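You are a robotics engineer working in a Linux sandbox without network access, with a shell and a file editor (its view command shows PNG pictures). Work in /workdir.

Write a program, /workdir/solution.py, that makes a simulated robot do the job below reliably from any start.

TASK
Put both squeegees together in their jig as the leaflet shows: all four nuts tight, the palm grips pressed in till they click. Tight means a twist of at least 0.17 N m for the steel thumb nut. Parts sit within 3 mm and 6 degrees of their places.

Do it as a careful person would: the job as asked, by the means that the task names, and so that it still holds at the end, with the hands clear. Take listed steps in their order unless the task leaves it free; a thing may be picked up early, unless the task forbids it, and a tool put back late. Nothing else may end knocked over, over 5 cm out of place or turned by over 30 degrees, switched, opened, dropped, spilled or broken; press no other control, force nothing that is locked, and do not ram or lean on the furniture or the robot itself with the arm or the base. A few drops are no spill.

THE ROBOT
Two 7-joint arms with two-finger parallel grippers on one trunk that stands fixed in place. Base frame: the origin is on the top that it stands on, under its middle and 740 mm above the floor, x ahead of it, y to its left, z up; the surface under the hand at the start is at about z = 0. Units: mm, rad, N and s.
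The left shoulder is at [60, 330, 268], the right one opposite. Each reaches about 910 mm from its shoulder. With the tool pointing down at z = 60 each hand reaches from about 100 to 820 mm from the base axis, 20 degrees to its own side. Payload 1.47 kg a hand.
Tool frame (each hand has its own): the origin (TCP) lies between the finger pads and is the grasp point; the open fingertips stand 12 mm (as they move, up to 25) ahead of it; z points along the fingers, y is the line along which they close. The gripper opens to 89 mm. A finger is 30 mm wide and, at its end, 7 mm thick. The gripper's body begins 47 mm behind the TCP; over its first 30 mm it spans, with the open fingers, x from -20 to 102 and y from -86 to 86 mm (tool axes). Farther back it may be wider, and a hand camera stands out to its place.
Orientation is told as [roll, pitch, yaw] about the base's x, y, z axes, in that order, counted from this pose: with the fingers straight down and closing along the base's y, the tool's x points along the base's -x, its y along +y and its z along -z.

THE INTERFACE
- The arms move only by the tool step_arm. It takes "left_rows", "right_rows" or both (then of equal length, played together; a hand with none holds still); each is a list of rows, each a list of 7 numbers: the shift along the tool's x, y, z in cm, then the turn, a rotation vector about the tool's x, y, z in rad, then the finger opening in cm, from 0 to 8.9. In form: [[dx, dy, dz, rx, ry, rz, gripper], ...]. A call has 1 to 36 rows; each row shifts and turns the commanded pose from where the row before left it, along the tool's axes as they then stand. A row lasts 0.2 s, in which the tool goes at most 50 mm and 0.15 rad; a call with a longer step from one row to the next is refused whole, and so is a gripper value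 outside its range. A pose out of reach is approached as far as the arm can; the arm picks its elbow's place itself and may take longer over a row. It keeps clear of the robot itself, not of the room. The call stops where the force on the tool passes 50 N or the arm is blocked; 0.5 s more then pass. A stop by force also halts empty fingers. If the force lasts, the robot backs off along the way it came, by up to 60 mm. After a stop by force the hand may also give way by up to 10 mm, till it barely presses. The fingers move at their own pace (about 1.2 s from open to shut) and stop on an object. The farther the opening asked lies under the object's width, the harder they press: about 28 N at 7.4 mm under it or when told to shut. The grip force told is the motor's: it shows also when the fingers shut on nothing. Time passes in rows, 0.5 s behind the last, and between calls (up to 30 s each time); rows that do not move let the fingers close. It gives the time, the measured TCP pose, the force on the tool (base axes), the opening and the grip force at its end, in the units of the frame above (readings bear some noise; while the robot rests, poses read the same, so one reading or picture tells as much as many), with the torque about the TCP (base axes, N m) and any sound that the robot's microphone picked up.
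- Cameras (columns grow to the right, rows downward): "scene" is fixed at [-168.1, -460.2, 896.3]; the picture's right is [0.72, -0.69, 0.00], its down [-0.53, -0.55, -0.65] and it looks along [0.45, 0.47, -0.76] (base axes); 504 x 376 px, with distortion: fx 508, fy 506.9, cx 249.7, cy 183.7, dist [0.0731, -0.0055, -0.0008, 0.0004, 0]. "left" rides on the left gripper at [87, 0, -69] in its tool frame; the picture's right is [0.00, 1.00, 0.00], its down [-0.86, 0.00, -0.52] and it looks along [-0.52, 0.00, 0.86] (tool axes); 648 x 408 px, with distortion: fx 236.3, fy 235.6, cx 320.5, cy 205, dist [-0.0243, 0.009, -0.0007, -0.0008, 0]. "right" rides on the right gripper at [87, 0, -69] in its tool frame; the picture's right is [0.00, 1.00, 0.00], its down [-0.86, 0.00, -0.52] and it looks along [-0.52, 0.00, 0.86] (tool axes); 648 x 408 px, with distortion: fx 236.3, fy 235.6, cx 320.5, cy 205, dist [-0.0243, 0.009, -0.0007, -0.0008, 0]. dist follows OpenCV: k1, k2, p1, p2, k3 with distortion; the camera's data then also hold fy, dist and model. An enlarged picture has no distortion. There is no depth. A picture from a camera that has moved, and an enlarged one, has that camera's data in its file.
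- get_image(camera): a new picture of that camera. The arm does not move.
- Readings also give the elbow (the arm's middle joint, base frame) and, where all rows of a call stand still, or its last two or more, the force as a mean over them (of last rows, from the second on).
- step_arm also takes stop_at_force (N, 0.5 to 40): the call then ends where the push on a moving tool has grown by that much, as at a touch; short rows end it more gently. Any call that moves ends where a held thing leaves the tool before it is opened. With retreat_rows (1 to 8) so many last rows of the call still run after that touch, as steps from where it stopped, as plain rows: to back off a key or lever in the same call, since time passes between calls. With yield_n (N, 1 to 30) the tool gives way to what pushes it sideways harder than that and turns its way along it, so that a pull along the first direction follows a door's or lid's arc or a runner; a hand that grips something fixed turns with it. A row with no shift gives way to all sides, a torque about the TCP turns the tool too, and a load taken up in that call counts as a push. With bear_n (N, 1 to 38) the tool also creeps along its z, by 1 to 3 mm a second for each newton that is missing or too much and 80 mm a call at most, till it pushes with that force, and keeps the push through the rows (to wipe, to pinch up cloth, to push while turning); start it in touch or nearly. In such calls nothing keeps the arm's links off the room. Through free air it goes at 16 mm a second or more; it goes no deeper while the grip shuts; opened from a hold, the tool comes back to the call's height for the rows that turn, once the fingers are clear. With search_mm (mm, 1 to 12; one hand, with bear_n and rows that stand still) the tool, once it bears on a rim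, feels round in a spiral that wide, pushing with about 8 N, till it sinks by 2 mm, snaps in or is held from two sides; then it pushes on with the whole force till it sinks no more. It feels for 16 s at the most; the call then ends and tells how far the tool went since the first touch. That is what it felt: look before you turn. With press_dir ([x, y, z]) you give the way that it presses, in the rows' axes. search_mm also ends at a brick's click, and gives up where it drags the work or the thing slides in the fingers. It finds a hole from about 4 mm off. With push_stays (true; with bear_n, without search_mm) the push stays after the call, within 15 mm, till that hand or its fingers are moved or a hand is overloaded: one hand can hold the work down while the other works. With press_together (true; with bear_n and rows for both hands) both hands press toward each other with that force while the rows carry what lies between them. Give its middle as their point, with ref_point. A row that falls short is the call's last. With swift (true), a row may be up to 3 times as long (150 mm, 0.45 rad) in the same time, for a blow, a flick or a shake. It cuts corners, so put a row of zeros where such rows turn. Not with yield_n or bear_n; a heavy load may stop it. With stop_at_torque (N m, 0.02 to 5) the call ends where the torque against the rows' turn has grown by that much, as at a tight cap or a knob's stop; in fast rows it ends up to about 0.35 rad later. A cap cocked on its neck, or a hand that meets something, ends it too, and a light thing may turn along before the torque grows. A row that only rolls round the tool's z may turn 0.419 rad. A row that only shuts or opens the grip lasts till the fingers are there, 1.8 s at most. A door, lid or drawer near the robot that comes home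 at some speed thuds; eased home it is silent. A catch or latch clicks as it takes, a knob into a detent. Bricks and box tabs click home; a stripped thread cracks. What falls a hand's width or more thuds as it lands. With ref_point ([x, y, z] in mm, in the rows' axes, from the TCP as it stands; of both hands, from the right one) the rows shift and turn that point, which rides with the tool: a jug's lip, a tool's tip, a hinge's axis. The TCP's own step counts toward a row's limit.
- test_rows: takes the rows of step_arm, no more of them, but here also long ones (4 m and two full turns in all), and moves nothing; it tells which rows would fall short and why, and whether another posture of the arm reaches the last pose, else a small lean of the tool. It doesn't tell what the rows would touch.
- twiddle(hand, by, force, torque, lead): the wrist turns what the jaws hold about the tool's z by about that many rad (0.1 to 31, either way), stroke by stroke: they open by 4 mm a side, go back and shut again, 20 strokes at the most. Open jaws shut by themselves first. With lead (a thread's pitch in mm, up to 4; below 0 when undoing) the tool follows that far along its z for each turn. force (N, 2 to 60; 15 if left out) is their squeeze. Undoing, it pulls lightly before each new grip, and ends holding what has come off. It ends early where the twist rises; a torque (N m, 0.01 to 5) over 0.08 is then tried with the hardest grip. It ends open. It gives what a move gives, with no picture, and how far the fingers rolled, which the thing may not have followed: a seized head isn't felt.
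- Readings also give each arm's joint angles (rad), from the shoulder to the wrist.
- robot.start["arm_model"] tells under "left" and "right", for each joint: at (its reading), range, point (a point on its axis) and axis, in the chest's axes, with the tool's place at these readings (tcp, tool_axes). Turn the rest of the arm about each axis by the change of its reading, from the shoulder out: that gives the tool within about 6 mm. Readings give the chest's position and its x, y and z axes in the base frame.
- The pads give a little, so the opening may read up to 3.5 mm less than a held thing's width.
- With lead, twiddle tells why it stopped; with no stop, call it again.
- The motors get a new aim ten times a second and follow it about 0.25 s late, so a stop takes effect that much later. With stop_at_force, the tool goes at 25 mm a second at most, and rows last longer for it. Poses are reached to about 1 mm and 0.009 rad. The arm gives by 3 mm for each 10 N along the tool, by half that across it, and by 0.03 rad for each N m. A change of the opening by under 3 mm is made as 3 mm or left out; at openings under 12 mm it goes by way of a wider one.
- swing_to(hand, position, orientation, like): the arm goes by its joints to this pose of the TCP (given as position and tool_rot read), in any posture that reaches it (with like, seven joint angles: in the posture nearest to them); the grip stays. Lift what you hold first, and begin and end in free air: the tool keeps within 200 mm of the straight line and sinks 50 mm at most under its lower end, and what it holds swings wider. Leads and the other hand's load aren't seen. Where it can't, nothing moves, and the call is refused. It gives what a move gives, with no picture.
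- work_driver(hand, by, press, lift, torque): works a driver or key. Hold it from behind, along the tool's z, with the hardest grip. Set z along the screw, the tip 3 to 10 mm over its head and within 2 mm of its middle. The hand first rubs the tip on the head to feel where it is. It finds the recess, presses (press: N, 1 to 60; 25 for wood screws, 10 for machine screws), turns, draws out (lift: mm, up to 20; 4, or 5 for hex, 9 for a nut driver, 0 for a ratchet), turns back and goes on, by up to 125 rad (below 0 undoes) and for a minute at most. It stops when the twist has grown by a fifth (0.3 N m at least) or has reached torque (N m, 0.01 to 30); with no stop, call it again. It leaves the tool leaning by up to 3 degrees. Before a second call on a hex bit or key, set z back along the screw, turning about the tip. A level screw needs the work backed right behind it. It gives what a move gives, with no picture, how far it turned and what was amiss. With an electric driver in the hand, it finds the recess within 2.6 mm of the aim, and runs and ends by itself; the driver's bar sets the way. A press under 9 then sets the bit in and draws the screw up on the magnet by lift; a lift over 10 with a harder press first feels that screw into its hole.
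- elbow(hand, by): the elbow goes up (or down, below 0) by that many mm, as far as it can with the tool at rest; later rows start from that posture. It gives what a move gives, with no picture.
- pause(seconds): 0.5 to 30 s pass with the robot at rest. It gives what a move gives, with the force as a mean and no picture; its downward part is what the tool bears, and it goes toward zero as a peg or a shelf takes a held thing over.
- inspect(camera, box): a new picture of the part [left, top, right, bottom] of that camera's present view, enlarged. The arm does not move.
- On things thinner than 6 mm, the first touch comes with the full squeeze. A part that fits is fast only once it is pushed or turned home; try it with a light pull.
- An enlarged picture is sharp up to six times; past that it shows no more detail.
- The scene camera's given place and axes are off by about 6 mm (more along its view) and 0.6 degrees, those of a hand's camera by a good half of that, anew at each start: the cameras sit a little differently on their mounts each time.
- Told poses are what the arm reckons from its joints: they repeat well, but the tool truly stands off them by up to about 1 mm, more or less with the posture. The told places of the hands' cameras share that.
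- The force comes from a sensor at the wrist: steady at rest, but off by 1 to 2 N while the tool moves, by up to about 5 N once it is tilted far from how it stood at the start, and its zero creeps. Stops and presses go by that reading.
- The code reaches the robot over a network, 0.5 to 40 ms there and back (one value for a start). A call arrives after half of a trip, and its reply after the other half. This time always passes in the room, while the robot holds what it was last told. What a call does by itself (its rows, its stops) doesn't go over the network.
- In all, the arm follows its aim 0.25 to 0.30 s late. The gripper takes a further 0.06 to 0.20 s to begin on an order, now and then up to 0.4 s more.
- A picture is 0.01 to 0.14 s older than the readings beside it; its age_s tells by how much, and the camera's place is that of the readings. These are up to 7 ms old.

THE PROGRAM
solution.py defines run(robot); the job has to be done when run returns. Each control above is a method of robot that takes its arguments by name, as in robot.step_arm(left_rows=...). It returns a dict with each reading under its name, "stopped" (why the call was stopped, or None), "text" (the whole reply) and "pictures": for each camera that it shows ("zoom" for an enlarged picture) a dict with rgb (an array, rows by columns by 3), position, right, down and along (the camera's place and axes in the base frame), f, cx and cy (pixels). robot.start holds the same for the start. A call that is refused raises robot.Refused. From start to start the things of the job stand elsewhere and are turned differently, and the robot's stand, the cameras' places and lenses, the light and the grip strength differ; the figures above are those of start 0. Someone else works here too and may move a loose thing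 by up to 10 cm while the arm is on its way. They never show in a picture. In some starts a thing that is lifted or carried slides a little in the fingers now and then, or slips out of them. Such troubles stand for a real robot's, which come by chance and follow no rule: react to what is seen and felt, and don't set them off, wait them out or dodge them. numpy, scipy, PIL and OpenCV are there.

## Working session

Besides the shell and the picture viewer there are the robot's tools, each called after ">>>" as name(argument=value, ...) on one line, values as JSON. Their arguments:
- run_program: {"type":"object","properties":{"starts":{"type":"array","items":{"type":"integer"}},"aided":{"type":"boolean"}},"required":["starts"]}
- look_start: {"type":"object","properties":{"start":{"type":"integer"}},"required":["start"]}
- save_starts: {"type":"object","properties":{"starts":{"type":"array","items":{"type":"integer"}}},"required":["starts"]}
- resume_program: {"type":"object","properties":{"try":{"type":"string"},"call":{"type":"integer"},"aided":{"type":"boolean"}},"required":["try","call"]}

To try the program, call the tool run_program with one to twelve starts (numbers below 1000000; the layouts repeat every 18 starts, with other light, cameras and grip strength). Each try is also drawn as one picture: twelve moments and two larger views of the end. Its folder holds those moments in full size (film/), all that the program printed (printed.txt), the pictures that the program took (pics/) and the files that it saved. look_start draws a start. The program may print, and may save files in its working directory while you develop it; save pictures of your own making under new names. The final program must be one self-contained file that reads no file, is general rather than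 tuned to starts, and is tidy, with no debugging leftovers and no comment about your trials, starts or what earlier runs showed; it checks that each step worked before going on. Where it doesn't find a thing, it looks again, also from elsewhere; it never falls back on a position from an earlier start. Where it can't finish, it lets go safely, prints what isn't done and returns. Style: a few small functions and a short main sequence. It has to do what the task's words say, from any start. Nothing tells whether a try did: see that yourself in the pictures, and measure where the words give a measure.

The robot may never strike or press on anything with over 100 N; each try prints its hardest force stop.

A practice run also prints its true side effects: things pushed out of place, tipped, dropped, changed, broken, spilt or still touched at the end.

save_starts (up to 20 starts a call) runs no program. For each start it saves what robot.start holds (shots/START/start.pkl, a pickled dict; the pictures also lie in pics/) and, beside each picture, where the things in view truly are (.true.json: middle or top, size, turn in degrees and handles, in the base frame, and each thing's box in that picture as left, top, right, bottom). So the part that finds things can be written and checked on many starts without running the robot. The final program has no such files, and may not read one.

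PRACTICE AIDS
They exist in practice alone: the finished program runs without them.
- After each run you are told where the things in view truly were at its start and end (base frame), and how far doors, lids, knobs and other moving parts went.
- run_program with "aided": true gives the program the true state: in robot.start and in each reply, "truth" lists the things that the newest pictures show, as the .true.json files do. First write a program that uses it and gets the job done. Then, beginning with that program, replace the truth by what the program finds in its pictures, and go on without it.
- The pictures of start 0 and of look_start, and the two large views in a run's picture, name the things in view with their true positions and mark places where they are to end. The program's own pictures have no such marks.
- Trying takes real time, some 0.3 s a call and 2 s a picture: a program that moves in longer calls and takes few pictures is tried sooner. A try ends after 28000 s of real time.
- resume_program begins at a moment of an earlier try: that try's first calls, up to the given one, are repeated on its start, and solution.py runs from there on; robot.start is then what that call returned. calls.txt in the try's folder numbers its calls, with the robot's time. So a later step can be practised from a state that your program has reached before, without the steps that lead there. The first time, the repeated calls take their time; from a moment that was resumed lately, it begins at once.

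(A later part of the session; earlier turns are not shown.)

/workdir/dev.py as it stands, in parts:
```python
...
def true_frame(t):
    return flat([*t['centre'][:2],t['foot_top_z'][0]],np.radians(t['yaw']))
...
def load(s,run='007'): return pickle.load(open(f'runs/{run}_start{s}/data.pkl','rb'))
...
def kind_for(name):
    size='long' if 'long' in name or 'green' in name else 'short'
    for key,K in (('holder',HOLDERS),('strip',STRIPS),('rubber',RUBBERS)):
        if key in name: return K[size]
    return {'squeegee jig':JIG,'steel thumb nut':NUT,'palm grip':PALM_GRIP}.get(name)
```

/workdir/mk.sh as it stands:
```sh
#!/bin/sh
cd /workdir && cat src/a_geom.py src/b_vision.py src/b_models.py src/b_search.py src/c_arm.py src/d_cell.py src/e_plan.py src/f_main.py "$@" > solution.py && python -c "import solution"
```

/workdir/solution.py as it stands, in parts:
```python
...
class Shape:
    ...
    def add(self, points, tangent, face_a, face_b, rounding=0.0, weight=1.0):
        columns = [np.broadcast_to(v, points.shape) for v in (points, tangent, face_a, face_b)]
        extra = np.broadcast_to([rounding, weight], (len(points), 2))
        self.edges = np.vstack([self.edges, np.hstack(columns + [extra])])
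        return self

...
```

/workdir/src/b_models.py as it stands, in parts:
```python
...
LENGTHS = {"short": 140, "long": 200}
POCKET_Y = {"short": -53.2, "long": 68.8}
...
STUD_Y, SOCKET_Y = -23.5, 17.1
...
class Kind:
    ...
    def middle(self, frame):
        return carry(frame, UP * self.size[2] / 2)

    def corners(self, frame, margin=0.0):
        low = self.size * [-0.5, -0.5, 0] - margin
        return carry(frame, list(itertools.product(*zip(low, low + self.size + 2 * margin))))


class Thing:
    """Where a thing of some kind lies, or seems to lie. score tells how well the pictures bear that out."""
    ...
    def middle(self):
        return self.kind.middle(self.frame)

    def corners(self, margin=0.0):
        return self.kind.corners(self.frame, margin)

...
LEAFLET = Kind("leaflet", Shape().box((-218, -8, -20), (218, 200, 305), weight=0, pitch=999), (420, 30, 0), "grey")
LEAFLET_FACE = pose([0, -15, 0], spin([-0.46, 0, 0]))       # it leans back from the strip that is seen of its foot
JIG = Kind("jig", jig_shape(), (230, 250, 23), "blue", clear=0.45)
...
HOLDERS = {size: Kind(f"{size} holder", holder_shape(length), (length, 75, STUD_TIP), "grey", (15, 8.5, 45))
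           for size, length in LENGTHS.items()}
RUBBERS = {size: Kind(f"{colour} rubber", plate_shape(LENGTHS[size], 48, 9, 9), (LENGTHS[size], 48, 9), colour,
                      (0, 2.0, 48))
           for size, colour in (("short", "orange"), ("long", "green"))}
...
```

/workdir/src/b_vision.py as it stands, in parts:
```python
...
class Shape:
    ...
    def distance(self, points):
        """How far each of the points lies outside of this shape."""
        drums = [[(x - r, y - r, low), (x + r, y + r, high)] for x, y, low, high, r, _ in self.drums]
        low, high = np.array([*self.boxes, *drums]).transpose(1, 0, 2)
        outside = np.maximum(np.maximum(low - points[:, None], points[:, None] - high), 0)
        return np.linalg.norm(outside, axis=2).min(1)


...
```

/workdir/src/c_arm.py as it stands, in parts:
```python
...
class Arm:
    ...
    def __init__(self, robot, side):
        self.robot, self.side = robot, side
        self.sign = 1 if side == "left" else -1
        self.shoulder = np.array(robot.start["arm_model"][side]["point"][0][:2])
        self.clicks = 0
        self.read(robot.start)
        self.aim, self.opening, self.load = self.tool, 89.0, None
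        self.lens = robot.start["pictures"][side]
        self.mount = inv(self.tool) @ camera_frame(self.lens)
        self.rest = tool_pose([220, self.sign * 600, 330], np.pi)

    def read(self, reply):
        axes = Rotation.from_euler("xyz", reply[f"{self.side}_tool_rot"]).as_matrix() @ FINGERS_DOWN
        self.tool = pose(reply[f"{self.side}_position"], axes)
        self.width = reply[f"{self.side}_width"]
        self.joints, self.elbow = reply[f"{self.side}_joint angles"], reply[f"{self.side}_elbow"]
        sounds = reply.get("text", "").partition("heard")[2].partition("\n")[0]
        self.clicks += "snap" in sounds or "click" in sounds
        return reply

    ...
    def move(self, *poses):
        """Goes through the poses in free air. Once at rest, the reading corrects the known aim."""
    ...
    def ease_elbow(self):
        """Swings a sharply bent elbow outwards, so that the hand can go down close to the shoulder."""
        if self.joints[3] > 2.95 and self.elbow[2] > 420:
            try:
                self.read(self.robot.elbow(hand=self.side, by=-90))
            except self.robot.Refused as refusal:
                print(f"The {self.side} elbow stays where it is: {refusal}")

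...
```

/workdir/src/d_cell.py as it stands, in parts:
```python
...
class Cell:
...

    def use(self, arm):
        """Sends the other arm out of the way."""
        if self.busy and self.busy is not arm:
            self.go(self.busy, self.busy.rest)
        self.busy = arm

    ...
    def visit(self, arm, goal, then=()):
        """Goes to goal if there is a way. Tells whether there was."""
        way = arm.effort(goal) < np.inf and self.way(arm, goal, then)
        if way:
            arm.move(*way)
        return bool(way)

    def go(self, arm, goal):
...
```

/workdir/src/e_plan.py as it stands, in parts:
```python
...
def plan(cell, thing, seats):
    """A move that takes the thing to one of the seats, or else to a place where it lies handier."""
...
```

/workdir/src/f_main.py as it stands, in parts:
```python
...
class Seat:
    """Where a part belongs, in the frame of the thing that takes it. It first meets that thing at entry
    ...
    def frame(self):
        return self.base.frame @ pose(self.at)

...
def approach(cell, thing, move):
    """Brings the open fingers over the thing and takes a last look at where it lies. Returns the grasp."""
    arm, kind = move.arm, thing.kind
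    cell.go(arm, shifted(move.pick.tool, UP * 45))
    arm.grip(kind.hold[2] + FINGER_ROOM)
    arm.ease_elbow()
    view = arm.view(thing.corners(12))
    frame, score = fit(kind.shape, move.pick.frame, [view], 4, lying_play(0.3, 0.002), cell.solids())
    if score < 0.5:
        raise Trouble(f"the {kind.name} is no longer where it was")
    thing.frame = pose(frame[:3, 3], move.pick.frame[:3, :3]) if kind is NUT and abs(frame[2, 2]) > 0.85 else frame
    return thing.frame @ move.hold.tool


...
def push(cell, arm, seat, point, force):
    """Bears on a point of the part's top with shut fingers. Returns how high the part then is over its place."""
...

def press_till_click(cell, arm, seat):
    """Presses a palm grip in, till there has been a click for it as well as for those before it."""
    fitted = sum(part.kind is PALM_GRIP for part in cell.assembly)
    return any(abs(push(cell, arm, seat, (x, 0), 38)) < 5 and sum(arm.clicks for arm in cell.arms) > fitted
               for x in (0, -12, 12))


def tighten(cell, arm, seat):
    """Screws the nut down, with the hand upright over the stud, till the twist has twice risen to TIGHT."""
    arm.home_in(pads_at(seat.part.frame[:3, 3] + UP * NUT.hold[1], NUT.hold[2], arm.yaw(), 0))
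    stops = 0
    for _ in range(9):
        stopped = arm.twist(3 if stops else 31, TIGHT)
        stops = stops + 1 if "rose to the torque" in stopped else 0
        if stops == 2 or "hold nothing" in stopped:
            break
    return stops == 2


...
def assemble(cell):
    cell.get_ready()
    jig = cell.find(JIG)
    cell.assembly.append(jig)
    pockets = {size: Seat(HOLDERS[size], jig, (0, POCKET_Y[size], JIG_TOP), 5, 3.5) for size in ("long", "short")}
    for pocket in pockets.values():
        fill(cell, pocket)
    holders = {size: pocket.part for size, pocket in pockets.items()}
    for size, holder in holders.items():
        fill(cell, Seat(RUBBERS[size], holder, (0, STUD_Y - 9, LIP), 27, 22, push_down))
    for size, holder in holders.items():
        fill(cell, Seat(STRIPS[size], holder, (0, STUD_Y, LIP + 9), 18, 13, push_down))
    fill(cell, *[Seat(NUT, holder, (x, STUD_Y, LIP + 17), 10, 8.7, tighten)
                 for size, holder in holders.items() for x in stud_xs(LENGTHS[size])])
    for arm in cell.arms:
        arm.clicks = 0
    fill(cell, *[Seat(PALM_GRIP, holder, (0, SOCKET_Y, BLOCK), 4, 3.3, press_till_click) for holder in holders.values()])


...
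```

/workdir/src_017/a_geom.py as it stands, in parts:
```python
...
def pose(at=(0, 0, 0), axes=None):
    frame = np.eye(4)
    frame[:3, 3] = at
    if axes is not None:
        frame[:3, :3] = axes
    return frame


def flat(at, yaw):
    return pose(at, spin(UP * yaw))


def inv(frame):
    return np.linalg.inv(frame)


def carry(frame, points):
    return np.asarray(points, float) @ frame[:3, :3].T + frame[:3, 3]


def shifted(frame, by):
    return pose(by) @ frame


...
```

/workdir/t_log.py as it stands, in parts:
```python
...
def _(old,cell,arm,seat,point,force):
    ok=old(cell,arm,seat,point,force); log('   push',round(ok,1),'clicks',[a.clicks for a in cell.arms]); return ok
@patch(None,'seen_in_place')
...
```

```bash
cd /workdir && ls runs/019_start197 runs/019_start197/film | head -40; tail -12 runs/019_start197/printed.txt | cut -c1-250
```

```text
runs/019_start197:
calls.txt
film
film.png
printed.txt
solution.py

runs/019_start197/film:
00_625s.png
01_625s.png
02_625s.png
03_660s.png
04_660s.png
05_660s.png
06_660s.png
07_660s.png
08_660s.png
09_660s.png
10_660s.png
11_660s.png
still 635.7 [250.1, -360.7, 78.0] [0.002, 0.0, 2.566] [-0.415, -0.897, 0.412, 3.159, 0.417, 0.881, 0.15] [-112.9, -230.0, 489.0] []
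up 637.0 [250.4, -360.6, 115.6] [0.002, 0.0, 2.566] [-0.442, -1.03, 0.365, 3.091, 0.354, 1.077, 0.155] [-136.0, -217.2, 461.0] []
elbow -40 638.7 [250.4, -360.6, 115.5] [-0.002, 0.0, 2.566] [0.394, -1.157, -0.675, 3.065, -0.656, 1.215, 0.92] [-159.9, -457.0, 424.1] []
guarded down 642.3 [250.2, -360.4, 77.2] [0.002, -0.002, 2.566] [0.358, -1.012, -0.773, 3.128, -0.768, 1.025, 0.92] [-141.1, -444.0, 455.1] []
still 644.9 [250.4, -360.5, 77.3] [0.002, 0.0, 2.566] [0.358, -1.012, -0.773, 3.128, -0.768, 1.025, 0.92] [-141.1, -444.0, 455.1] []
up 646.3 [250.3, -360.7, 114.6] [0.0, 0.0, 2.566] [0.394, -1.152, -0.677, 3.067, -0.658, 1.213, 0.918] [-158.8, -457.0, 425.0] []
elbow -60 647.3 [250.2, -360.7, 114.5] [0.0, -0.002, 2.567] [0.63, -1.358, -0.899, 3.033, -0.881, 1.428, 1.119] [-141.8, -528.1, 361.9] []
guarded down 650.9 [250.4, -360.7, 77.0] [0.002, 0.0, 2.566] [0.599, -1.271, -1.058, 3.089, -1.044, 1.299, 1.127] [-139.0, -521.0, 378.9] []
still 653.5 [250.5, -360.7, 77.0] [0.002, 0.0, 2.566] [0.599, -1.271, -1.058, 3.089, -1.044, 1.299, 1.127] [-139.0, -521.0, 378.9] []
up 654.9 [250.2, -360.6, 114.2] [0.002, 0.0, 2.566] [0.634, -1.361, -0.901, 3.033, -0.887, 1.429, 1.122] [-141.1, -528.9, 361.0] []
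away 657.2 [192.7, -228.3, 174.7] [0.002, 0.0, 2.566] [1.011, -1.286, -0.314, 2.997, -0.304, 1.426, 1.539] [-68.2, -564.8, 398.0] []
back 659.6 [250.1, -360.6, 115.1] [0.002, 0.0, 2.567] [0.634, -1.361, -0.897, 3.032, -0.883, 1.431, 1.122] [-140.8, -529.2, 360.8] []
```

View /workdir/runs/019_start197/film/11_660s.png

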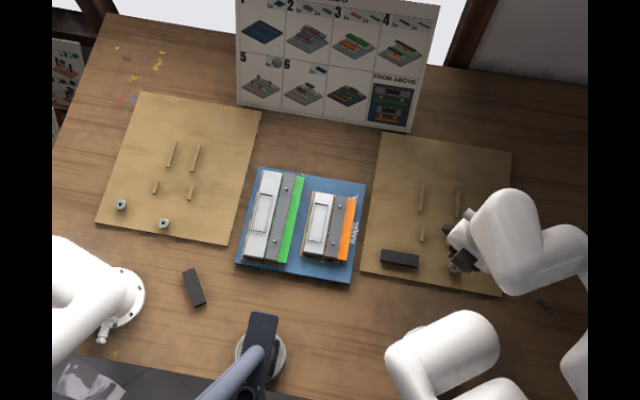

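```bash
cd /workdir && cat > ed.py <<'EOF'
def edit(p,*pairs):
    s=open(p).read()
    for a,b in pairs:
        assert s.count(a)==1,(p,a,s.count(a))
        s=s.replace(a,b)
    open(p,'w').write(s)
def cut(p,a,b,new=''):
    s=open(p).read(); i=s.index(a); j=s.index(b,i) if b else len(s); open(p,'w').write(s[:i]+new+s[j:])
EOF
python - <<'EOF'
from ed import *
edit('src/c_arm.py',('self.joints[3] > 2.95','self.joints[3] > 3.05'),('        self.clicks = 0\n','        self.clicked = False\n'),
('''self.clicks += "snap" in sounds or "click" in sounds''','''self.clicked |= "snap" in sounds or "click" in sounds'''))
edit('src/d_cell.py',('''            arm.move(*way)
''','''            arm.move(*way)
            arm.ease_elbow()
'''),
('''    def use(self, arm):''','''    def heard_click(self):
        """Whether there has been a click since this was last asked."""
        heard = any(arm.clicked for arm in self.arms)
        for arm in self.arms:
            arm.clicked = False
        return heard

    def use(self, arm):'''))
edit('src/f_main.py',('    arm.ease_elbow()\n',''),('''    for arm in cell.arms:
        arm.clicks = 0
''','''    cell.heard_click()
'''))
cut('src/f_main.py','def press_till_click','def tighten','''def press_till_click(cell, arm, seat):
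    """Presses a palm grip in, till it is down and has clicked."""
    return any(abs(push(cell, arm, seat, (x, 0), 38)) < 5 and cell.heard_click() for x in (0, -12, 12))


''')
edit('t_log.py',("[a.clicks for","[a.clicked for"))
EOF
./mk.sh t_log.py
cat > pl1.py <<'EOF'
from hv import *
import sys,time
class R:
    def __init__(s,st): s.start=st
rng=np.random.default_rng(int(sys.argv[1]))
Cell.way=lambda s,arm,goal,then=():True
for n in range(int(sys.argv[1]),18,2):
    st=pickle.load(open(f'shots/{n}/start.pkl','rb')); cell=Cell(R(st))
    d=json.load(open(glob.glob(f'shots/{n}/pics/*scene.true.json')[0])); T=d if isinstance(d,list) else d['things']
    seen={}
    for f in glob.glob(f'shots/{n}/pics/*.true.json'):
        d=json.load(open(f))
        for t in (d if isinstance(d,list) else d['things']): seen[t['name'],tuple(np.round(t['centre']))]=t
    T=list(seen.values()); things_=[Thing(kind_for(t['name']),true_frame(t),0.9) for t in T if kind_for(t['name'])]
    jig=[t for t in things_ if t.kind is JIG][0]; lf=[t for t in T if 'leaflet' in t['name']]
    if n==int(sys.argv[1]): print(lf[:1])
    front=jig.frame[0,3]+205
    cell.leaflet=[Thing(LEAFLET,flat([front+15,jig.frame[1,3],0],-np.pi/2)@LEAFLET_FACE)]; cell.assembly=[jig]
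    hold={s:Thing(HOLDERS[s],jig.frame@pose([0,POCKET_Y[s],18])) for s in LENGTHS}; out=[]
    cell.clearings=[carry(t.frame,[x,0,0]) for t in things_ if t.kind in RUBBERS.values() for x in(-85,85)]
    for t in things_:
        if t.kind is JIG or t.kind.small: continue
        size='long' if t.kind.size[0]>150 else 'short'
        seat=Seat(t.kind,jig,(0,POCKET_Y[size],18),5,3) if t.kind in HOLDERS.values() else Seat(t.kind,hold[size],(0,STUD_Y-9*(t.kind in RUBBERS.values()),7 if t.kind in RUBBERS.values() else 16),27,22)
        cell.assembly=[jig]+([] if t.kind in HOLDERS.values() else list(hold.values()))
        for k in range(8):
            a=k*np.pi/4; m=Thing(t.kind,shifted(t.frame,100*np.array([np.cos(a),np.sin(a),0])))
            if JIG.shape.distance(carry(inv(jig.frame),m.corners())).min()<8 or cell.leaflet[0].kind.shape.distance(carry(inv(cell.leaflet[0].frame),m.corners())).min()<1: continue
            try: plan(cell,m,[seat])
            except Trouble: out.append(f'{t.kind.name}{m.middle()[:2].round()}')
    print(n,jig.frame[:2,3],len(things_),out,flush=True)
EOF
(python pl1.py 0 > v/n0.txt 2>&1 & python pl1.py 1 > v/n1.txt 2>&1; wait); cat v/n0.txt v/n1.txt | cut -c1-400
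```

```text
[{'name': 'leaflet', 'centre': [662.0, -47.0, 133.0], 'size': [420.0, 193.0, 265.0], 'yaw': -89.0, 'tilt': 0, 'foot_top_z': [0.0, 265.0], 'box': [76, 223, 356, 378]}]
0 [370. -20.] 13 []
2 [ 370. -120.] 11 []
4 [370. -70.] 13 []
6 [370. -20.] 13 []
8 [258. -74.] 11 []
10 [ 370. -120.] 13 []
12 [320. 330.] 13 []
14 [370. -20.] 13 []
16 [370. 280.] 13 []
[{'name': 'leaflet', 'centre': [660.0, 181.0, 133.0], 'size': [420.0, 193.0, 265.0], 'yaw': -91.0, 'tilt': 0, 'foot_top_z': [0.0, 265.0], 'box': [-8, 300, 180, 416]}]
1 [370. 180.] 13 ['long holder[611. 433.]']
3 [ 370. -120.] 13 []
5 [ 370. -120.] 13 []
7 [320. -70.] 12 ['long holder[566. 202.]']
9 [320. -70.] 12 []
11 [ 370. -120.] 13 []
13 [370. -20.] 13 []
15 [320. -70.] 11 []
17 [290. -25.] 12 []
```

```bash
cd /workdir && cat > lint.py <<'EOF'
import ast,builtins,sys,symtable
src=open('solution.py').read(); top=symtable.symtable(src,'s','exec')
defined={s.get_name() for s in top.get_symbols() if s.is_assigned() or s.is_imported() or s.is_namespace()}
used=set()
def walk(t):
    for s in t.get_symbols():
        if s.is_global() and s.is_referenced() or t is top and s.is_referenced(): used.add(s.get_name())
        elif t is not top and t.get_type()=='function' and s.is_local() and not s.is_referenced() and not s.is_parameter() and s.get_name()!='_' and not any(s.get_name() in [x.get_name() for x in c.get_symbols()] for c in t.get_children()): print('unused local',t.get_name(),s.get_name())
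    for c in t.get_children(): walk(c)
walk(top)
print('undefined',used-defined-set(dir(builtins)),'unused',defined-used-{'run'})
tree=ast.parse(src); attrs={n.attr for n in ast.walk(tree) if isinstance(n,ast.Attribute) and isinstance(n.ctx,ast.Load)}
print('unused methods',[f.name for c in tree.body if isinstance(c,ast.ClassDef) for f in c.body if isinstance(f,ast.FunctionDef) and f.name not in attrs and f.name!='__init__'])
print('long lines',[i+1 for i,l in enumerate(src.split('\n')) if len(l)>125],'lines',src.count('\n'))
EOF
./mk.sh && python lint.py && ./mk.sh t_log.py
```

```text
unused local box along
unused local seen_from side
unused local fit loose
unused local misses error
unused local misses place
unused local identify points
unused local sweep total
unused local gap middles
unused local survey x
unused local survey y
unused local look aside
unused local look distance
unused local look tool
unused local holds y
unused local holds height
unused local holds width
unused local shelves rest
unused local plan places
undefined set() unused {'plate_shape', 'holder_shape'}
unused methods []
long lines [668, 1188] lines 1475
```

>>> run_program(starts=[360,362,363,364,365,366,368,369,371,372,375,377])

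```text
start 360: the program ran to its end; ended at 1612 s after 730 calls; force stops 0; side effects: none; picture: runs/020_start360/film.png
truly, at the start (base frame, mm): squeegee jig middle [370.0, -20.0, 12.0], turned -90.0 degrees; long squeegee holder middle [513.0, 352.0, 25.0], turned 69.0 degrees; green squeegee rubber middle [389.0, -315.0, 20.0], turned -90.0 degrees; long clamp strip middle [314.0, 275.0, 19.0], turned -90.0 degrees; short squeegee holder middle [488.0, -315.0, 25.0], turned -90.0 degrees; orange squeegee rubber middle [389.0, 275.0, 20.0], turned -90.0 degrees; short clamp strip middle [314.0, -315.0, 19.0], turned -90.0 degrees; steel thumb nut middle [151.0, 229.0, 9.0], turned -22.0 degrees; steel thumb nut middle [233.0, 362.0, 17.0], turned -22.0 degrees; palm grip middle [234.0, 147.0, 16.0], turned 144.0 degrees; steel thumb nut middle [250.0, -360.0, 17.0], turned -90.0 degrees; steel thumb nut middle [243.0, -459.0, 17.0], turned 104.0 degrees; palm grip middle [250.0, -245.0, 16.0], turned -90.0 degrees; squeegees parts board middle [380.0, -315.0, 8.0], turned -90.0 degrees; squeegees parts board middle [380.0, 275.0, 8.0], turned -90.0 degrees; leaflet middle [662.0, -47.0, 133.0], turned -90.0 degrees
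truly, at the end (base frame, mm): squeegee jig middle [370.0, -20.0, 12.0], turned -90.0 degrees; long squeegee holder middle [440.0, -20.0, 35.0], turned -90.0 degrees; green squeegee rubber middle [408.0, -20.0, 29.0], turned -90.0 degrees; long clamp strip middle [416.0, -19.0, 38.0], turned -90.0 degrees; short squeegee holder middle [317.0, -20.0, 35.0], turned -90.0 degrees; orange squeegee rubber middle [285.0, -20.0, 29.0], turned -90.0 degrees; short clamp strip middle [294.0, -19.0, 38.0], turned -89.0 degrees; steel thumb nut middle [417.0, 40.0, 51.0], turned 60.0 degrees; steel thumb nut middle [294.0, -62.0, 51.0], turned -40.0 degrees; palm grip middle [334.0, -20.0, 48.0], turned 90.0 degrees; steel thumb nut middle [417.0, -80.0, 51.0], turned -86.0 degrees; steel thumb nut middle [294.0, 22.0, 51.0], turned -163.0 degrees; palm grip middle [457.0, -20.0, 48.0], turned -90.0 degrees
Both squeegees are put together.

start 362: the program ran to its end; ended at 1809 s after 856 calls; force stops 0; side effects: none; picture: runs/020_start362/film.png
truly, at the start (base frame, mm): squeegee jig middle [370.0, -120.0, 12.0], turned -90.0 degrees; long squeegee holder middle [564.0, 241.0, 24.0], turned 121.0 degrees; green squeegee rubber middle [389.0, -415.0, 20.0], turned -90.0 degrees; long clamp strip middle [314.0, 175.0, 19.0], turned -90.0 degrees; short squeegee holder middle [514.0, -542.0, 25.0], turned 68.0 degrees; orange squeegee rubber middle [389.0, 175.0, 20.0], turned -90.0 degrees; short clamp strip middle [314.0, -415.0, 19.0], turned -90.0 degrees; steel thumb nut middle [108.0, 187.0, 9.0], turned -119.0 degrees; steel thumb nut middle [197.0, 299.0, 11.0], turned 87.0 degrees; palm grip middle [242.0, 57.0, 16.0], turned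 8.0 degrees; steel thumb nut middle [255.0, -426.0, 17.0], turned 169.0 degrees; steel thumb nut middle [266.0, -578.0, 11.0], turned 0.0 degrees; palm grip middle [250.0, -345.0, 16.0], turned -90.0 degrees; squeegees parts board middle [380.0, -415.0, 8.0], turned -90.0 degrees; leaflet middle [655.0, -120.0, 133.0], turned -90.0 degrees; squeegees parts board middle [380.0, 175.0, 8.0], turned -90.0 degrees
truly, at the end (base frame, mm): squeegee jig middle [370.0, -120.0, 12.0], turned -90.0 degrees; long squeegee holder middle [440.0, -120.0, 35.0], turned -90.0 degrees; green squeegee rubber middle [407.0, -119.0, 29.0], turned -90.0 degrees; long clamp strip middle [417.0, -119.0, 38.0], turned -90.0 degrees; short squeegee holder middle [318.0, -120.0, 35.0], turned -90.0 degrees; orange squeegee rubber middle [285.0, -120.0, 29.0], turned -90.0 degrees; short clamp strip middle [295.0, -121.0, 38.0], turned 90.0 degrees; steel thumb nut middle [416.0, -180.0, 51.0], turned 177.0 degrees; steel thumb nut middle [294.0, -162.0, 51.0], turned 47.0 degrees; palm grip middle [335.0, -120.0, 48.0], turned -90.0 degrees; steel thumb nut middle [416.0, -60.0, 51.0], turned -153.0 degrees; steel thumb nut middle [294.0, -78.0, 51.0], turned 169.0 degrees; palm grip middle [457.0, -120.0, 48.0], turned 90.0 degrees; squeegees parts board middle [380.0, -415.0, 8.0], turned -90.0 degrees
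the left arm does not get down far enough: trying again
the thumb nut is no longer where it was: trying again
Both squeegees are put together.

start 363: the program ran to its end; ended at 1555 s after 662 calls; force stops 0; side effects: none; picture: runs/020_start363/film.png
truly, at the start (base frame, mm): squeegee jig middle [370.0, -120.0, 12.0], turned -90.0 degrees; long squeegee holder middle [532.0, 241.0, 25.0], turned 24.0 degrees; green squeegee rubber middle [389.0, -415.0, 20.0], turned -90.0 degrees; long clamp strip middle [306.0, 171.0, 19.0], turned -91.0 degrees; short squeegee holder middle [541.0, -498.0, 25.0], turned -91.0 degrees; orange squeegee rubber middle [381.0, 170.0, 20.0], turned -91.0 degrees; short clamp strip middle [314.0, -415.0, 19.0], turned -90.0 degrees; steel thumb nut middle [214.0, 262.0, 17.0], turned 85.0 degrees; steel thumb nut middle [206.0, 169.0, 17.0], turned -64.0 degrees; palm grip middle [177.0, 92.0, 8.0], turned -85.0 degrees; steel thumb nut middle [272.0, -461.0, 17.0], turned 177.0 degrees; steel thumb nut middle [217.0, -517.0, 17.0], turned 28.0 degrees; palm grip middle [255.0, -365.0, 16.0], turned 81.0 degrees; squeegees parts board middle [372.0, 170.0, 8.0], turned -91.0 degrees; leaflet middle [655.0, -120.0, 133.0], turned -90.0 degrees
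truly, at the end (base frame, mm): squeegee jig middle [370.0, -120.0, 12.0], turned -90.0 degrees; long squeegee holder middle [440.0, -119.0, 35.0], turned -90.0 degrees; green squeegee rubber middle [408.0, -119.0, 29.0], turned -90.0 degrees; long clamp strip middle [417.0, -120.0, 38.0], turned -90.0 degrees; short squeegee holder middle [318.0, -120.0, 35.0], turned -90.0 degrees; orange squeegee rubber middle [286.0, -119.0, 29.0], turned -90.0 degrees; short clamp strip middle [294.0, -119.0, 38.0], turned 90.0 degrees; steel thumb nut middle [294.0, -162.0, 51.0], turned 41.0 degrees; steel thumb nut middle [417.0, -59.0, 51.0], turned -113.0 degrees; palm grip middle [457.0, -119.0, 48.0], turned -90.0 degrees; steel thumb nut middle [294.0, -78.0, 51.0], turned -113.0 degrees; steel thumb nut middle [417.0, -179.0, 51.0], turned 90.0 degrees; palm grip middle [335.0, -119.0, 48.0], turned -90.0 degrees; squeegees parts board middle [380.0, -415.0, 8.0], turned -90.0 degrees
the right arm does not get down far enough: trying again
Both squeegees are put together.

start 364: the program ran to its end; ended at 1678 s after 1192 calls; force stops 0; side effects: none; picture: runs/020_start364/film.png
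truly, at the start (base frame, mm): squeegee jig middle [370.0, -70.0, 12.0], turned -90.0 degrees; long squeegee holder middle [553.0, 284.0, 25.0], turned -33.0 degrees; green squeegee rubber middle [389.0, -365.0, 20.0], turned -90.0 degrees; long clamp strip middle [314.0, 225.0, 19.0], turned -90.0 degrees; short squeegee holder middle [546.0, -443.0, 25.0], turned 6.0 degrees; orange squeegee rubber middle [389.0, 225.0, 20.0], turned -90.0 degrees; short clamp strip middle [314.0, -365.0, 19.0], turned -90.0 degrees; steel thumb nut middle [232.0, 342.0, 17.0], turned 62.0 degrees; steel thumb nut middle [114.0, 212.0, 9.0], turned -97.0 degrees; palm grip middle [204.0, 168.0, 15.0], turned 21.0 degrees; steel thumb nut middle [260.0, -371.0, 17.0], turned -115.0 degrees; steel thumb nut middle [234.0, -484.0, 17.0], turned -166.0 degrees; palm grip middle [250.0, -295.0, 16.0], turned -90.0 degrees; squeegees parts board middle [380.0, 225.0, 8.0], turned -90.0 degrees; leaflet middle [661.0, -69.0, 133.0], turned -91.0 degrees; squeegees parts board middle [380.0, -365.0, 8.0], turned -90.0 degrees
truly, at the end (base frame, mm): squeegee jig middle [370.0, -70.0, 12.0], turned -90.0 degrees; long squeegee holder middle [440.0, -70.0, 35.0], turned -90.0 degrees; green squeegee rubber middle [408.0, -70.0, 29.0], turned -90.0 degrees; long clamp strip middle [416.0, -71.0, 38.0], turned -90.0 degrees; short squeegee holder middle [318.0, -70.0, 35.0], turned -90.0 degrees; orange squeegee rubber middle [286.0, -70.0, 29.0], turned -90.0 degrees; short clamp strip middle [294.0, -69.0, 38.0], turned 90.0 degrees; steel thumb nut middle [416.0, -130.0, 51.0], turned 21.0 degrees; steel thumb nut middle [114.0, 212.0, 9.0], turned -97.0 degrees; palm grip middle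 [204.0, 168.0, 15.0], turned 21.0 degrees; steel thumb nut middle [416.0, -10.0, 51.0], turned -91.0 degrees; steel thumb nut middle [294.0, -28.0, 51.0], turned -73.0 degrees; palm grip middle [250.0, -295.0, 16.0], turned -90.0 degrees; squeegees parts board middle [380.0, 225.0, 8.0], turned -90.0 degrees; squeegees parts board middle [380.0, -365.0, 8.0], turned -90.0 degrees
the green rubber slipped out of the fingers: trying again
the left arm finds no clear way: trying again
the left arm finds no clear way: looking again
the left arm finds no clear way: trying again
the left arm finds no clear way: looking again
the left arm finds no clear way: trying again
the left arm finds no clear way: looking again
the left arm finds no clear way: trying again
the left arm finds no clear way: trying again
the left arm finds no clear way: looking again
the left arm finds no clear way: trying again
the left arm finds no clear way: looking again
the left arm finds no clear way: trying again
the left arm finds no clear way: looking again
the left arm finds no clear way: trying again
the left arm finds no clear way: trying again
the left arm finds no clear way: looking again
the left arm finds no clear way: trying again
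the left arm finds no clear way: looking again
the left arm finds no clear way: trying again
the left arm finds no clear way: looking again
the left arm finds no clear way: trying again
Stopped, since the thumb nut could not be fitted. Not fitted: thumb nut, palm grip, palm grip.
Not back at rest, since the left arm finds no clear way.

start 365: the program ran to its end; ended at 1567 s after 697 calls; force stops 0; side effects: none; picture: runs/020_start365/film.png
truly, at the start (base frame, mm): squeegee jig middle [370.0, -120.0, 12.0], turned -90.0 degrees; long squeegee holder middle [488.0, 175.0, 25.0], turned -90.0 degrees; green squeegee rubber middle [389.0, -415.0, 20.0], turned -90.0 degrees; long clamp strip middle [314.0, 175.0, 19.0], turned -90.0 degrees; short squeegee holder middle [500.0, -525.0, 25.0], turned 90.0 degrees; orange squeegee rubber middle [389.0, 175.0, 20.0], turned -90.0 degrees; short clamp strip middle [314.0, -415.0, 19.0], turned -90.0 degrees; steel thumb nut middle [126.0, 190.0, 9.0], turned 170.0 degrees; steel thumb nut middle [176.0, 205.0, 9.0], turned 155.0 degrees; palm grip middle [183.0, 88.0, 13.0], turned -11.0 degrees; steel thumb nut middle [250.0, -460.0, 17.0], turned -90.0 degrees; steel thumb nut middle [85.0, -498.0, 9.0], turned 3.0 degrees; palm grip middle [261.0, -369.0, 16.0], turned -88.0 degrees; leaflet middle [655.0, -120.0, 133.0], turned -90.0 degrees; squeegees parts board middle [380.0, 175.0, 8.0], turned -90.0 degrees
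truly, at the end (base frame, mm): squeegee jig middle [370.0, -120.0, 12.0], turned -90.0 degrees; long squeegee holder middle [440.0, -120.0, 35.0], turned -90.0 degrees; green squeegee rubber middle [407.0, -120.0, 29.0], turned -90.0 degrees; long clamp strip middle [417.0, -119.0, 38.0], turned -90.0 degrees; short squeegee holder middle [318.0, -120.0, 35.0], turned -90.0 degrees; orange squeegee rubber middle [286.0, -119.0, 29.0], turned -90.0 degrees; short clamp strip middle [294.0, -119.0, 38.0], turned 90.0 degrees; steel thumb nut middle [294.0, -162.0, 51.0], turned 127.0 degrees; steel thumb nut middle [416.0, -60.0, 51.0], turned 149.0 degrees; palm grip middle [335.0, -120.0, 48.0], turned 90.0 degrees; steel thumb nut middle [294.0, -78.0, 51.0], turned -13.0 degrees; steel thumb nut middle [416.0, -180.0, 51.0], turned 85.0 degrees; palm grip middle [457.0, -120.0, 48.0], turned 90.0 degrees; squeegees parts board middle [380.0, -415.0, 8.0], turned -90.0 degrees
the short holder slipped out of the fingers: trying again
Both squeegees are put together.

start 366: the program ran to its end; ended at 1596 s after 736 calls; force stops 0; side effects: none; picture: runs/020_start366/film.png
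truly, at the start (base frame, mm): squeegee jig middle [370.0, -20.0, 12.0], turned -90.0 degrees; long squeegee holder middle [475.0, 305.0, 25.0], turned -88.0 degrees; green squeegee rubber middle [389.0, -315.0, 20.0], turned -90.0 degrees; long clamp strip middle [302.0, 300.0, 19.0], turned -88.0 degrees; short squeegee holder middle [501.0, -398.0, 25.0], turned 67.0 degrees; orange squeegee rubber middle [377.0, 302.0, 20.0], turned -88.0 degrees; short clamp strip middle [314.0, -315.0, 19.0], turned -90.0 degrees; steel thumb nut middle [72.0, 224.0, 9.0], turned 167.0 degrees; steel thumb nut middle [205.0, 353.0, 17.0], turned -126.0 degrees; palm grip middle [215.0, 200.0, 16.0], turned -3.0 degrees; steel thumb nut middle [247.0, -341.0, 17.0], turned -25.0 degrees; steel thumb nut middle [217.0, -423.0, 17.0], turned -113.0 degrees; palm grip middle [250.0, -245.0, 16.0], turned -90.0 degrees; squeegees parts board middle [368.0, 302.0, 8.0], turned -88.0 degrees; squeegees parts board middle [380.0, -315.0, 8.0], turned -90.0 degrees; leaflet middle [655.0, -20.0, 133.0], turned -90.0 degrees
truly, at the end (base frame, mm): squeegee jig middle [370.0, -20.0, 12.0], turned -90.0 degrees; long squeegee holder middle [440.0, -20.0, 35.0], turned -90.0 degrees; green squeegee rubber middle [408.0, -20.0, 29.0], turned -90.0 degrees; long clamp strip middle [416.0, -19.0, 38.0], turned -90.0 degrees; short squeegee holder middle [318.0, -20.0, 35.0], turned -90.0 degrees; orange squeegee rubber middle [286.0, -21.0, 29.0], turned -90.0 degrees; short clamp strip middle [294.0, -20.0, 38.0], turned -90.0 degrees; steel thumb nut middle [417.0, 40.0, 51.0], turned -176.0 degrees; steel thumb nut middle [295.0, -62.0, 51.0], turned 146.0 degrees; palm grip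 middle [457.0, -20.0, 48.0], turned 90.0 degrees; steel thumb nut middle [295.0, 22.0, 51.0], turned 26.0 degrees; steel thumb nut middle [417.0, -80.0, 51.0], turned -65.0 degrees; palm grip middle [335.0, -20.0, 48.0], turned -90.0 degrees
the right arm does not get down far enough: trying again
Both squeegees are put together.

start 368: the program ran to its end; ended at 1670 s after 813 calls; force stops 0; side effects: none; picture: runs/020_start368/film.png
truly, at the start (base frame, mm): squeegee jig middle [258.0, -74.0, 12.0], turned 83.0 degrees; long squeegee holder middle [438.0, 225.0, 25.0], turned -90.0 degrees; green squeegee rubber middle [339.0, -365.0, 20.0], turned -90.0 degrees; long clamp strip middle [264.0, 225.0, 19.0], turned -90.0 degrees; short squeegee holder middle [438.0, -365.0, 25.0], turned -90.0 degrees; orange squeegee rubber middle [339.0, 225.0, 20.0], turned -90.0 degrees; short clamp strip middle [264.0, -365.0, 19.0], turned -90.0 degrees; palm grip middle [242.0, 369.0, 16.0], turned -178.0 degrees; steel thumb nut middle [210.0, -374.0, 17.0], turned 51.0 degrees; steel thumb nut middle [72.0, -431.0, 9.0], turned 53.0 degrees; palm grip middle [200.0, -295.0, 16.0], turned -90.0 degrees; squeegees parts board middle [330.0, 225.0, 8.0], turned -90.0 degrees; leaflet middle [605.0, -70.0, 133.0], turned -90.0 degrees; squeegees parts board middle [330.0, -365.0, 8.0], turned -90.0 degrees
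truly, at the end (base frame, mm): squeegee jig middle [258.0, -74.0, 12.0], turned 83.0 degrees; long squeegee holder middle [189.0, -67.0, 35.0], turned 83.0 degrees; green squeegee rubber middle [222.0, -70.0, 29.0], turned 83.0 degrees; long clamp strip middle [213.0, -69.0, 38.0], turned -97.0 degrees; short squeegee holder middle [310.0, -80.0, 35.0], turned 84.0 degrees; orange squeegee rubber middle [343.0, -84.0, 29.0], turned 84.0 degrees; short clamp strip middle [334.0, -83.0, 38.0], turned 84.0 degrees; steel thumb nut middle [329.0, -125.0, 51.0], turned -11.0 degrees; steel thumb nut middle [219.0, -10.0, 51.0], turned -165.0 degrees; palm grip middle [294.0, -79.0, 48.0], turned 83.0 degrees; steel thumb nut middle [206.0, -129.0, 51.0], turned 47.0 degrees; steel thumb nut middle [339.0, -41.0, 51.0], turned 179.0 degrees; palm grip middle [172.0, -65.0, 48.0], turned -97.0 degrees; squeegees parts board middle [330.0, -365.0, 8.0], turned -90.0 degrees
Both squeegees are put together.

start 369: the program ran to its end; ended at 1692 s after 763 calls; force stops 0; side effects: none; picture: runs/020_start369/film.png
truly, at the start (base frame, mm): squeegee jig middle [320.0, -70.0, 12.0], turned -90.0 degrees; long squeegee holder middle [488.0, 244.0, 25.0], turned -35.0 degrees; green squeegee rubber middle [339.0, -365.0, 20.0], turned -90.0 degrees; long clamp strip middle [264.0, 225.0, 19.0], turned -90.0 degrees; short squeegee holder middle [467.0, -420.0, 25.0], turned 23.0 degrees; orange squeegee rubber middle [339.0, 225.0, 20.0], turned -90.0 degrees; short clamp strip middle [264.0, -365.0, 19.0], turned -90.0 degrees; steel thumb nut middle [112.0, 203.0, 9.0], turned 61.0 degrees; steel thumb nut middle [195.0, 361.0, 17.0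], turned 84.0 degrees; palm grip middle [156.0, 106.0, 16.0], turned -18.0 degrees; steel thumb nut middle [200.0, -410.0, 17.0], turned -90.0 degrees; palm grip middle [215.0, -295.0, 16.0], turned -94.0 degrees; squeegees parts board middle [330.0, -365.0, 8.0], turned -90.0 degrees; leaflet middle [610.0, -72.0, 133.0], turned -89.0 degrees; squeegees parts board middle [330.0, 225.0, 8.0], turned -90.0 degrees
truly, at the end (base frame, mm): squeegee jig middle [320.0, -70.0, 12.0], turned -90.0 degrees; long squeegee holder middle [390.0, -69.0, 35.0], turned -90.0 degrees; green squeegee rubber middle [358.0, -69.0, 29.0], turned -90.0 degrees; long clamp strip middle [367.0, -70.0, 38.0], turned -90.0 degrees; short squeegee holder middle [268.0, -70.0, 35.0], turned -90.0 degrees; orange squeegee rubber middle [235.0, -71.0, 29.0], turned -90.0 degrees; short clamp strip middle [244.0, -70.0, 38.0], turned 90.0 degrees; steel thumb nut middle [244.0, -112.0, 51.0], turned 91.0 degrees; steel thumb nut middle [244.0, -28.0, 51.0], turned 78.0 degrees; palm grip middle [407.0, -69.0, 48.0], turned -90.0 degrees; steel thumb nut middle [366.0, -9.0, 51.0], turned -32.0 degrees; steel thumb nut middle [366.0, -129.0, 51.0], turned -71.0 degrees; palm grip middle [285.0, -70.0, 48.0], turned -90.0 degrees; squeegees parts board middle [330.0, -365.0, 8.0], turned -90.0 degrees
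Both squeegees are put together.

start 371: the program ran to its end; ended at 1720 s after 827 calls; force stops 0; side effects: none; picture: runs/020_start371/film.png
truly, at the start (base frame, mm): squeegee jig middle [370.0, -120.0, 12.0], turned -90.0 degrees; long squeegee holder middle [562.0, 303.0, 24.0], turned 134.0 degrees; green squeegee rubber middle [389.0, -415.0, 20.0], turned -90.0 degrees; long clamp strip middle [314.0, 175.0, 19.0], turned -90.0 degrees; short squeegee holder middle [517.0, -499.0, 25.0], turned 16.0 degrees; orange squeegee rubber middle [389.0, 175.0, 20.0], turned -90.0 degrees; short clamp strip middle [314.0, -415.0, 19.0], turned -90.0 degrees; steel thumb nut middle [105.0, 242.0, 9.0], turned -142.0 degrees; steel thumb nut middle [121.0, 192.0, 9.0], turned 11.0 degrees; palm grip middle [116.0, 87.0, 8.0], turned 118.0 degrees; steel thumb nut middle [250.0, -460.0, 17.0], turned -90.0 degrees; steel thumb nut middle [142.0, -573.0, 9.0], turned -52.0 degrees; palm grip middle [250.0, -345.0, 16.0], turned -90.0 degrees; leaflet middle [658.0, -124.0, 133.0], turned -91.0 degrees; squeegees parts board middle [380.0, 175.0, 8.0], turned -90.0 degrees; squeegees parts board middle [380.0, -415.0, 8.0], turned -90.0 degrees
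truly, at the end (base frame, mm): squeegee jig middle [370.0, -120.0, 12.0], turned -90.0 degrees; long squeegee holder middle [440.0, -120.0, 35.0], turned -90.0 degrees; green squeegee rubber middle [408.0, -120.0, 29.0], turned -90.0 degrees; long clamp strip middle [417.0, -119.0, 38.0], turned -90.0 degrees; short squeegee holder middle [318.0, -119.0, 35.0], turned -90.0 degrees; orange squeegee rubber middle [285.0, -119.0, 29.0], turned -90.0 degrees; short clamp strip middle [294.0, -119.0, 38.0], turned 90.0 degrees; steel thumb nut middle [295.0, -161.0, 51.0], turned -117.0 degrees; steel thumb nut middle [295.0, -77.0, 51.0], turned 16.0 degrees; palm grip middle [335.0, -119.0, 48.0], turned 90.0 degrees; steel thumb nut middle [416.0, -60.0, 51.0], turned -32.0 degrees; steel thumb nut middle [416.0, -180.0, 51.0], turned 31.0 degrees; palm grip middle [457.0, -120.0, 48.0], turned 90.0 degrees; squeegees parts board middle [380.0, -415.0, 8.0], turned -90.0 degrees
the left arm finds no way with the long holder: trying again
the fingers missed the thumb nut: trying again
the right arm does not get down far enough: trying again
Both squeegees are put together.

start 372: the program ran to its end; ended at 1532 s after 619 calls; force stops 0; side effects: none; picture: runs/020_start372/film.png
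truly, at the start (base frame, mm): squeegee jig middle [320.0, 330.0, 12.0], turned -90.0 degrees; long squeegee holder middle [513.0, 731.0, 24.0], turned 130.0 degrees; green squeegee rubber middle [339.0, 35.0, 20.0], turned -90.0 degrees; long clamp strip middle [264.0, 625.0, 19.0], turned -90.0 degrees; short squeegee holder middle [451.0, -49.0, 25.0], turned 116.0 degrees; orange squeegee rubber middle [339.0, 625.0, 20.0], turned -90.0 degrees; short clamp strip middle [264.0, 35.0, 19.0], turned -90.0 degrees; steel thumb nut middle [99.0, 689.0, 9.0], turned 23.0 degrees; steel thumb nut middle [24.0, 731.0, 9.0], turned 110.0 degrees; palm grip middle [71.0, 540.0, 8.0], turned 77.0 degrees; steel thumb nut middle [200.0, -10.0, 17.0], turned -90.0 degrees; steel thumb nut middle [113.0, -104.0, 9.0], turned 90.0 degrees; palm grip middle [202.0, 80.0, 16.0], turned -90.0 degrees; squeegees parts board middle [330.0, 35.0, 8.0], turned -90.0 degrees; leaflet middle [610.0, 323.0, 133.0], turned -89.0 degrees; squeegees parts board middle [330.0, 625.0, 8.0], turned -90.0 degrees
truly, at the end (base frame, mm): squeegee jig middle [320.0, 330.0, 12.0], turned -90.0 degrees; long squeegee holder middle [390.0, 331.0, 35.0], turned -90.0 degrees; green squeegee rubber middle [358.0, 331.0, 29.0], turned -90.0 degrees; long clamp strip middle [367.0, 331.0, 38.0], turned -90.0 degrees; short squeegee holder middle [268.0, 331.0, 35.0], turned -90.0 degrees; orange squeegee rubber middle [236.0, 331.0, 29.0], turned -90.0 degrees; short clamp strip middle [245.0, 331.0, 38.0], turned 90.0 degrees; steel thumb nut middle [366.0, 271.0, 51.0], turned -86.0 degrees; steel thumb nut middle [366.0, 391.0, 51.0], turned 1.0 degrees; palm grip middle [285.0, 331.0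, 48.0], turned -90.0 degrees; steel thumb nut middle [244.0, 289.0, 51.0], turned -44.0 degrees; steel thumb nut middle [244.0, 373.0, 51.0], turned 154.0 degrees; palm grip middle [407.0, 331.0, 48.0], turned 90.0 degrees; squeegees parts board middle [330.0, 625.0, 8.0], turned -90.0 degrees
Both squeegees are put together.

start 375: the program ran to its end; ended at 2352 s after 1742 calls; force stops 0; side effects: none; picture: runs/020_start375/film.png
truly, at the start (base frame, mm): squeegee jig middle [320.0, -70.0, 12.0], turned -90.0 degrees; long squeegee holder middle [437.0, 225.0, 25.0], turned -90.0 degrees; green squeegee rubber middle [339.0, -365.0, 20.0], turned -90.0 degrees; long clamp strip middle [264.0, 225.0, 19.0], turned -90.0 degrees; short squeegee holder middle [448.0, -409.0, 25.0], turned -109.0 degrees; orange squeegee rubber middle [339.0, 225.0, 20.0], turned -90.0 degrees; short clamp strip middle [264.0, -365.0, 19.0], turned -90.0 degrees; steel thumb nut middle [163.0, 367.0, 17.0], turned 61.0 degrees; steel thumb nut middle [6.0, 224.0, 9.0], turned 9.0 degrees; palm grip middle [156.0, 106.0, 15.0], turned -105.0 degrees; steel thumb nut middle [200.0, -368.0, 17.0], turned -11.0 degrees; steel thumb nut middle [145.0, -454.0, 11.0], turned 89.0 degrees; palm grip middle [200.0, -295.0, 16.0], turned -90.0 degrees; leaflet middle [608.0, -58.0, 133.0], turned -89.0 degrees; squeegees parts board middle [330.0, -365.0, 8.0], turned -90.0 degrees; squeegees parts board middle [330.0, 225.0, 8.0], turned -90.0 degrees
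truly, at the end (base frame, mm): squeegee jig middle [320.0, -70.0, 12.0], turned -90.0 degrees; long squeegee holder middle [389.0, -70.0, 35.0], turned -90.0 degrees; green squeegee rubber middle [357.0, -69.0, 29.0], turned -90.0 degrees; long clamp strip middle [366.0, -70.0, 38.0], turned -90.0 degrees; short squeegee holder middle [267.0, -70.0, 35.0], turned -90.0 degrees; orange squeegee rubber middle [235.0, -71.0, 29.0], turned -90.0 degrees; short clamp strip middle [243.0, -70.0, 38.0], turned 90.0 degrees; steel thumb nut middle [366.0, -10.0, 51.0], turned -24.0 degrees; steel thumb nut middle [6.0, 224.0, 9.0], turned 9.0 degrees; palm grip middle [156.0, 106.0, 15.0], turned -105.0 degrees; steel thumb nut middle [244.0, -28.0, 51.0], turned -12.0 degrees; steel thumb nut middle [366.0, -130.0, 51.0], turned -101.0 degrees; palm grip middle [200.0, -295.0, 16.0], turned -90.0 degrees; squeegees parts board middle [330.0, 225.0, 8.0], turned -90.0 degrees; squeegees parts board middle [330.0, -365.0, 8.0], turned -90.0 degrees
the long holder slipped out of the fingers: trying again
the short holder slipped out of the fingers: trying again
the thumb nut slipped out of the fingers: trying again
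the left arm finds no clear way: trying again
the left arm finds no clear way: looking again
the left arm finds no clear way: trying again
the left arm finds no clear way: looking again
the left arm finds no clear way: trying again
the left arm finds no clear way: looking again
the left arm finds no clear way: trying again
the left arm finds no clear way: trying again
the left arm finds no clear way: looking again
the left arm finds no clear way: trying again
the left arm finds no clear way: looking again
the left arm finds no clear way: trying again
the left arm finds no clear way: looking again
the left arm finds no clear way: trying again
the left arm finds no clear way: trying again
the left arm finds no clear way: looking again
the left arm finds no clear way: trying again
the left arm finds no clear way: looking again
the left arm finds no clear way: trying again
the left arm finds no clear way: looking again
the left arm finds no clear way: trying again
Stopped, since the thumb nut could not be fitted. Not fitted: thumb nut, palm grip, palm grip.
Not back at rest, since the left arm finds no clear way.

start 377: the program ran to its end; ended at 776 s after 589 calls; force stops 0; side effects: none; picture: runs/020_start377/film.png
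truly, at the start (base frame, mm): squeegee jig middle [290.0, -25.0, 12.0], turned 0.0 degrees; long squeegee holder middle [547.0, 307.0, 25.0], turned -125.0 degrees; green squeegee rubber middle [389.0, -315.0, 20.0], turned -90.0 degrees; long clamp strip middle [314.0, 275.0, 19.0], turned -90.0 degrees; short squeegee holder middle [489.0, -416.0, 25.0], turned -77.0 degrees; orange squeegee rubber middle [389.0, 275.0, 20.0], turned -90.0 degrees; short clamp strip middle [314.0, -315.0, 19.0], turned -90.0 degrees; steel thumb nut middle [255.0, 374.0, 17.0], turned 71.0 degrees; steel thumb nut middle [231.0, 270.0, 17.0], turned 106.0 degrees; palm grip middle [110.0, 171.0, 8.0], turned 34.0 degrees; steel thumb nut middle [250.0, -360.0, 17.0], turned -90.0 degrees; palm grip middle [250.0, -245.0, 16.0], turned -90.0 degrees; squeegees parts board middle [380.0, -315.0, 8.0], turned -90.0 degrees; squeegees parts board middle [380.0, 275.0, 8.0], turned -90.0 degrees; leaflet middle [655.0, -20.0, 133.0], turned -90.0 degrees
truly, at the end (base frame, mm): squeegee jig middle [290.0, -25.0, 12.0], turned 0.0 degrees; long squeegee holder middle [290.0, 45.0, 35.0], turned 0.0 degrees; green squeegee rubber middle [291.0, 13.0, 30.0], turned 0.0 degrees; long clamp strip middle [269.0, 111.0, 12.0], turned 0.0 degrees; short squeegee holder middle [291.0, -78.0, 35.0], turned 0.0 degrees; orange squeegee rubber middle [291.0, -109.0, 30.0], turned 0.0 degrees; short clamp strip middle [314.0, -315.0, 19.0], turned -90.0 degrees; steel thumb nut middle [255.0, 374.0, 17.0], turned 71.0 degrees; steel thumb nut middle [231.0, 270.0, 17.0], turned 106.0 degrees; palm grip middle [110.0, 171.0, 8.0], turned 34.0 degrees; steel thumb nut middle [250.0, -360.0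, 17.0], turned -90.0 degrees; steel thumb nut middle [105.0, -425.0, 9.0], turned -56.0 degrees; palm grip middle [250.0, -245.0, 16.0], turned -90.0 degrees
the long clamp strip slipped out of the fingers: trying again
no arm can take the long clamp strip to its place: trying again
no arm can take the long clamp strip to its place: trying again
no arm can take the long clamp strip to its place: trying again
no arm can take the long clamp strip to its place: trying again
no arm can take the long clamp strip to its place: trying again
no arm can take the long clamp strip to its place: trying again
no arm can take the long clamp strip to its place: trying again
no arm can take the long clamp strip to its place: trying again
no arm can take the long clamp strip to its place: trying again
no arm can take the long clamp strip to its place: trying again
no arm can take the long clamp strip to its place: trying again
Stopped, since the long clamp strip could not be fitted. Not fitted: short clamp strip, long clamp strip, thumb nut, thumb nut, thumb nut, thumb nut, palm grip, palm grip.
```

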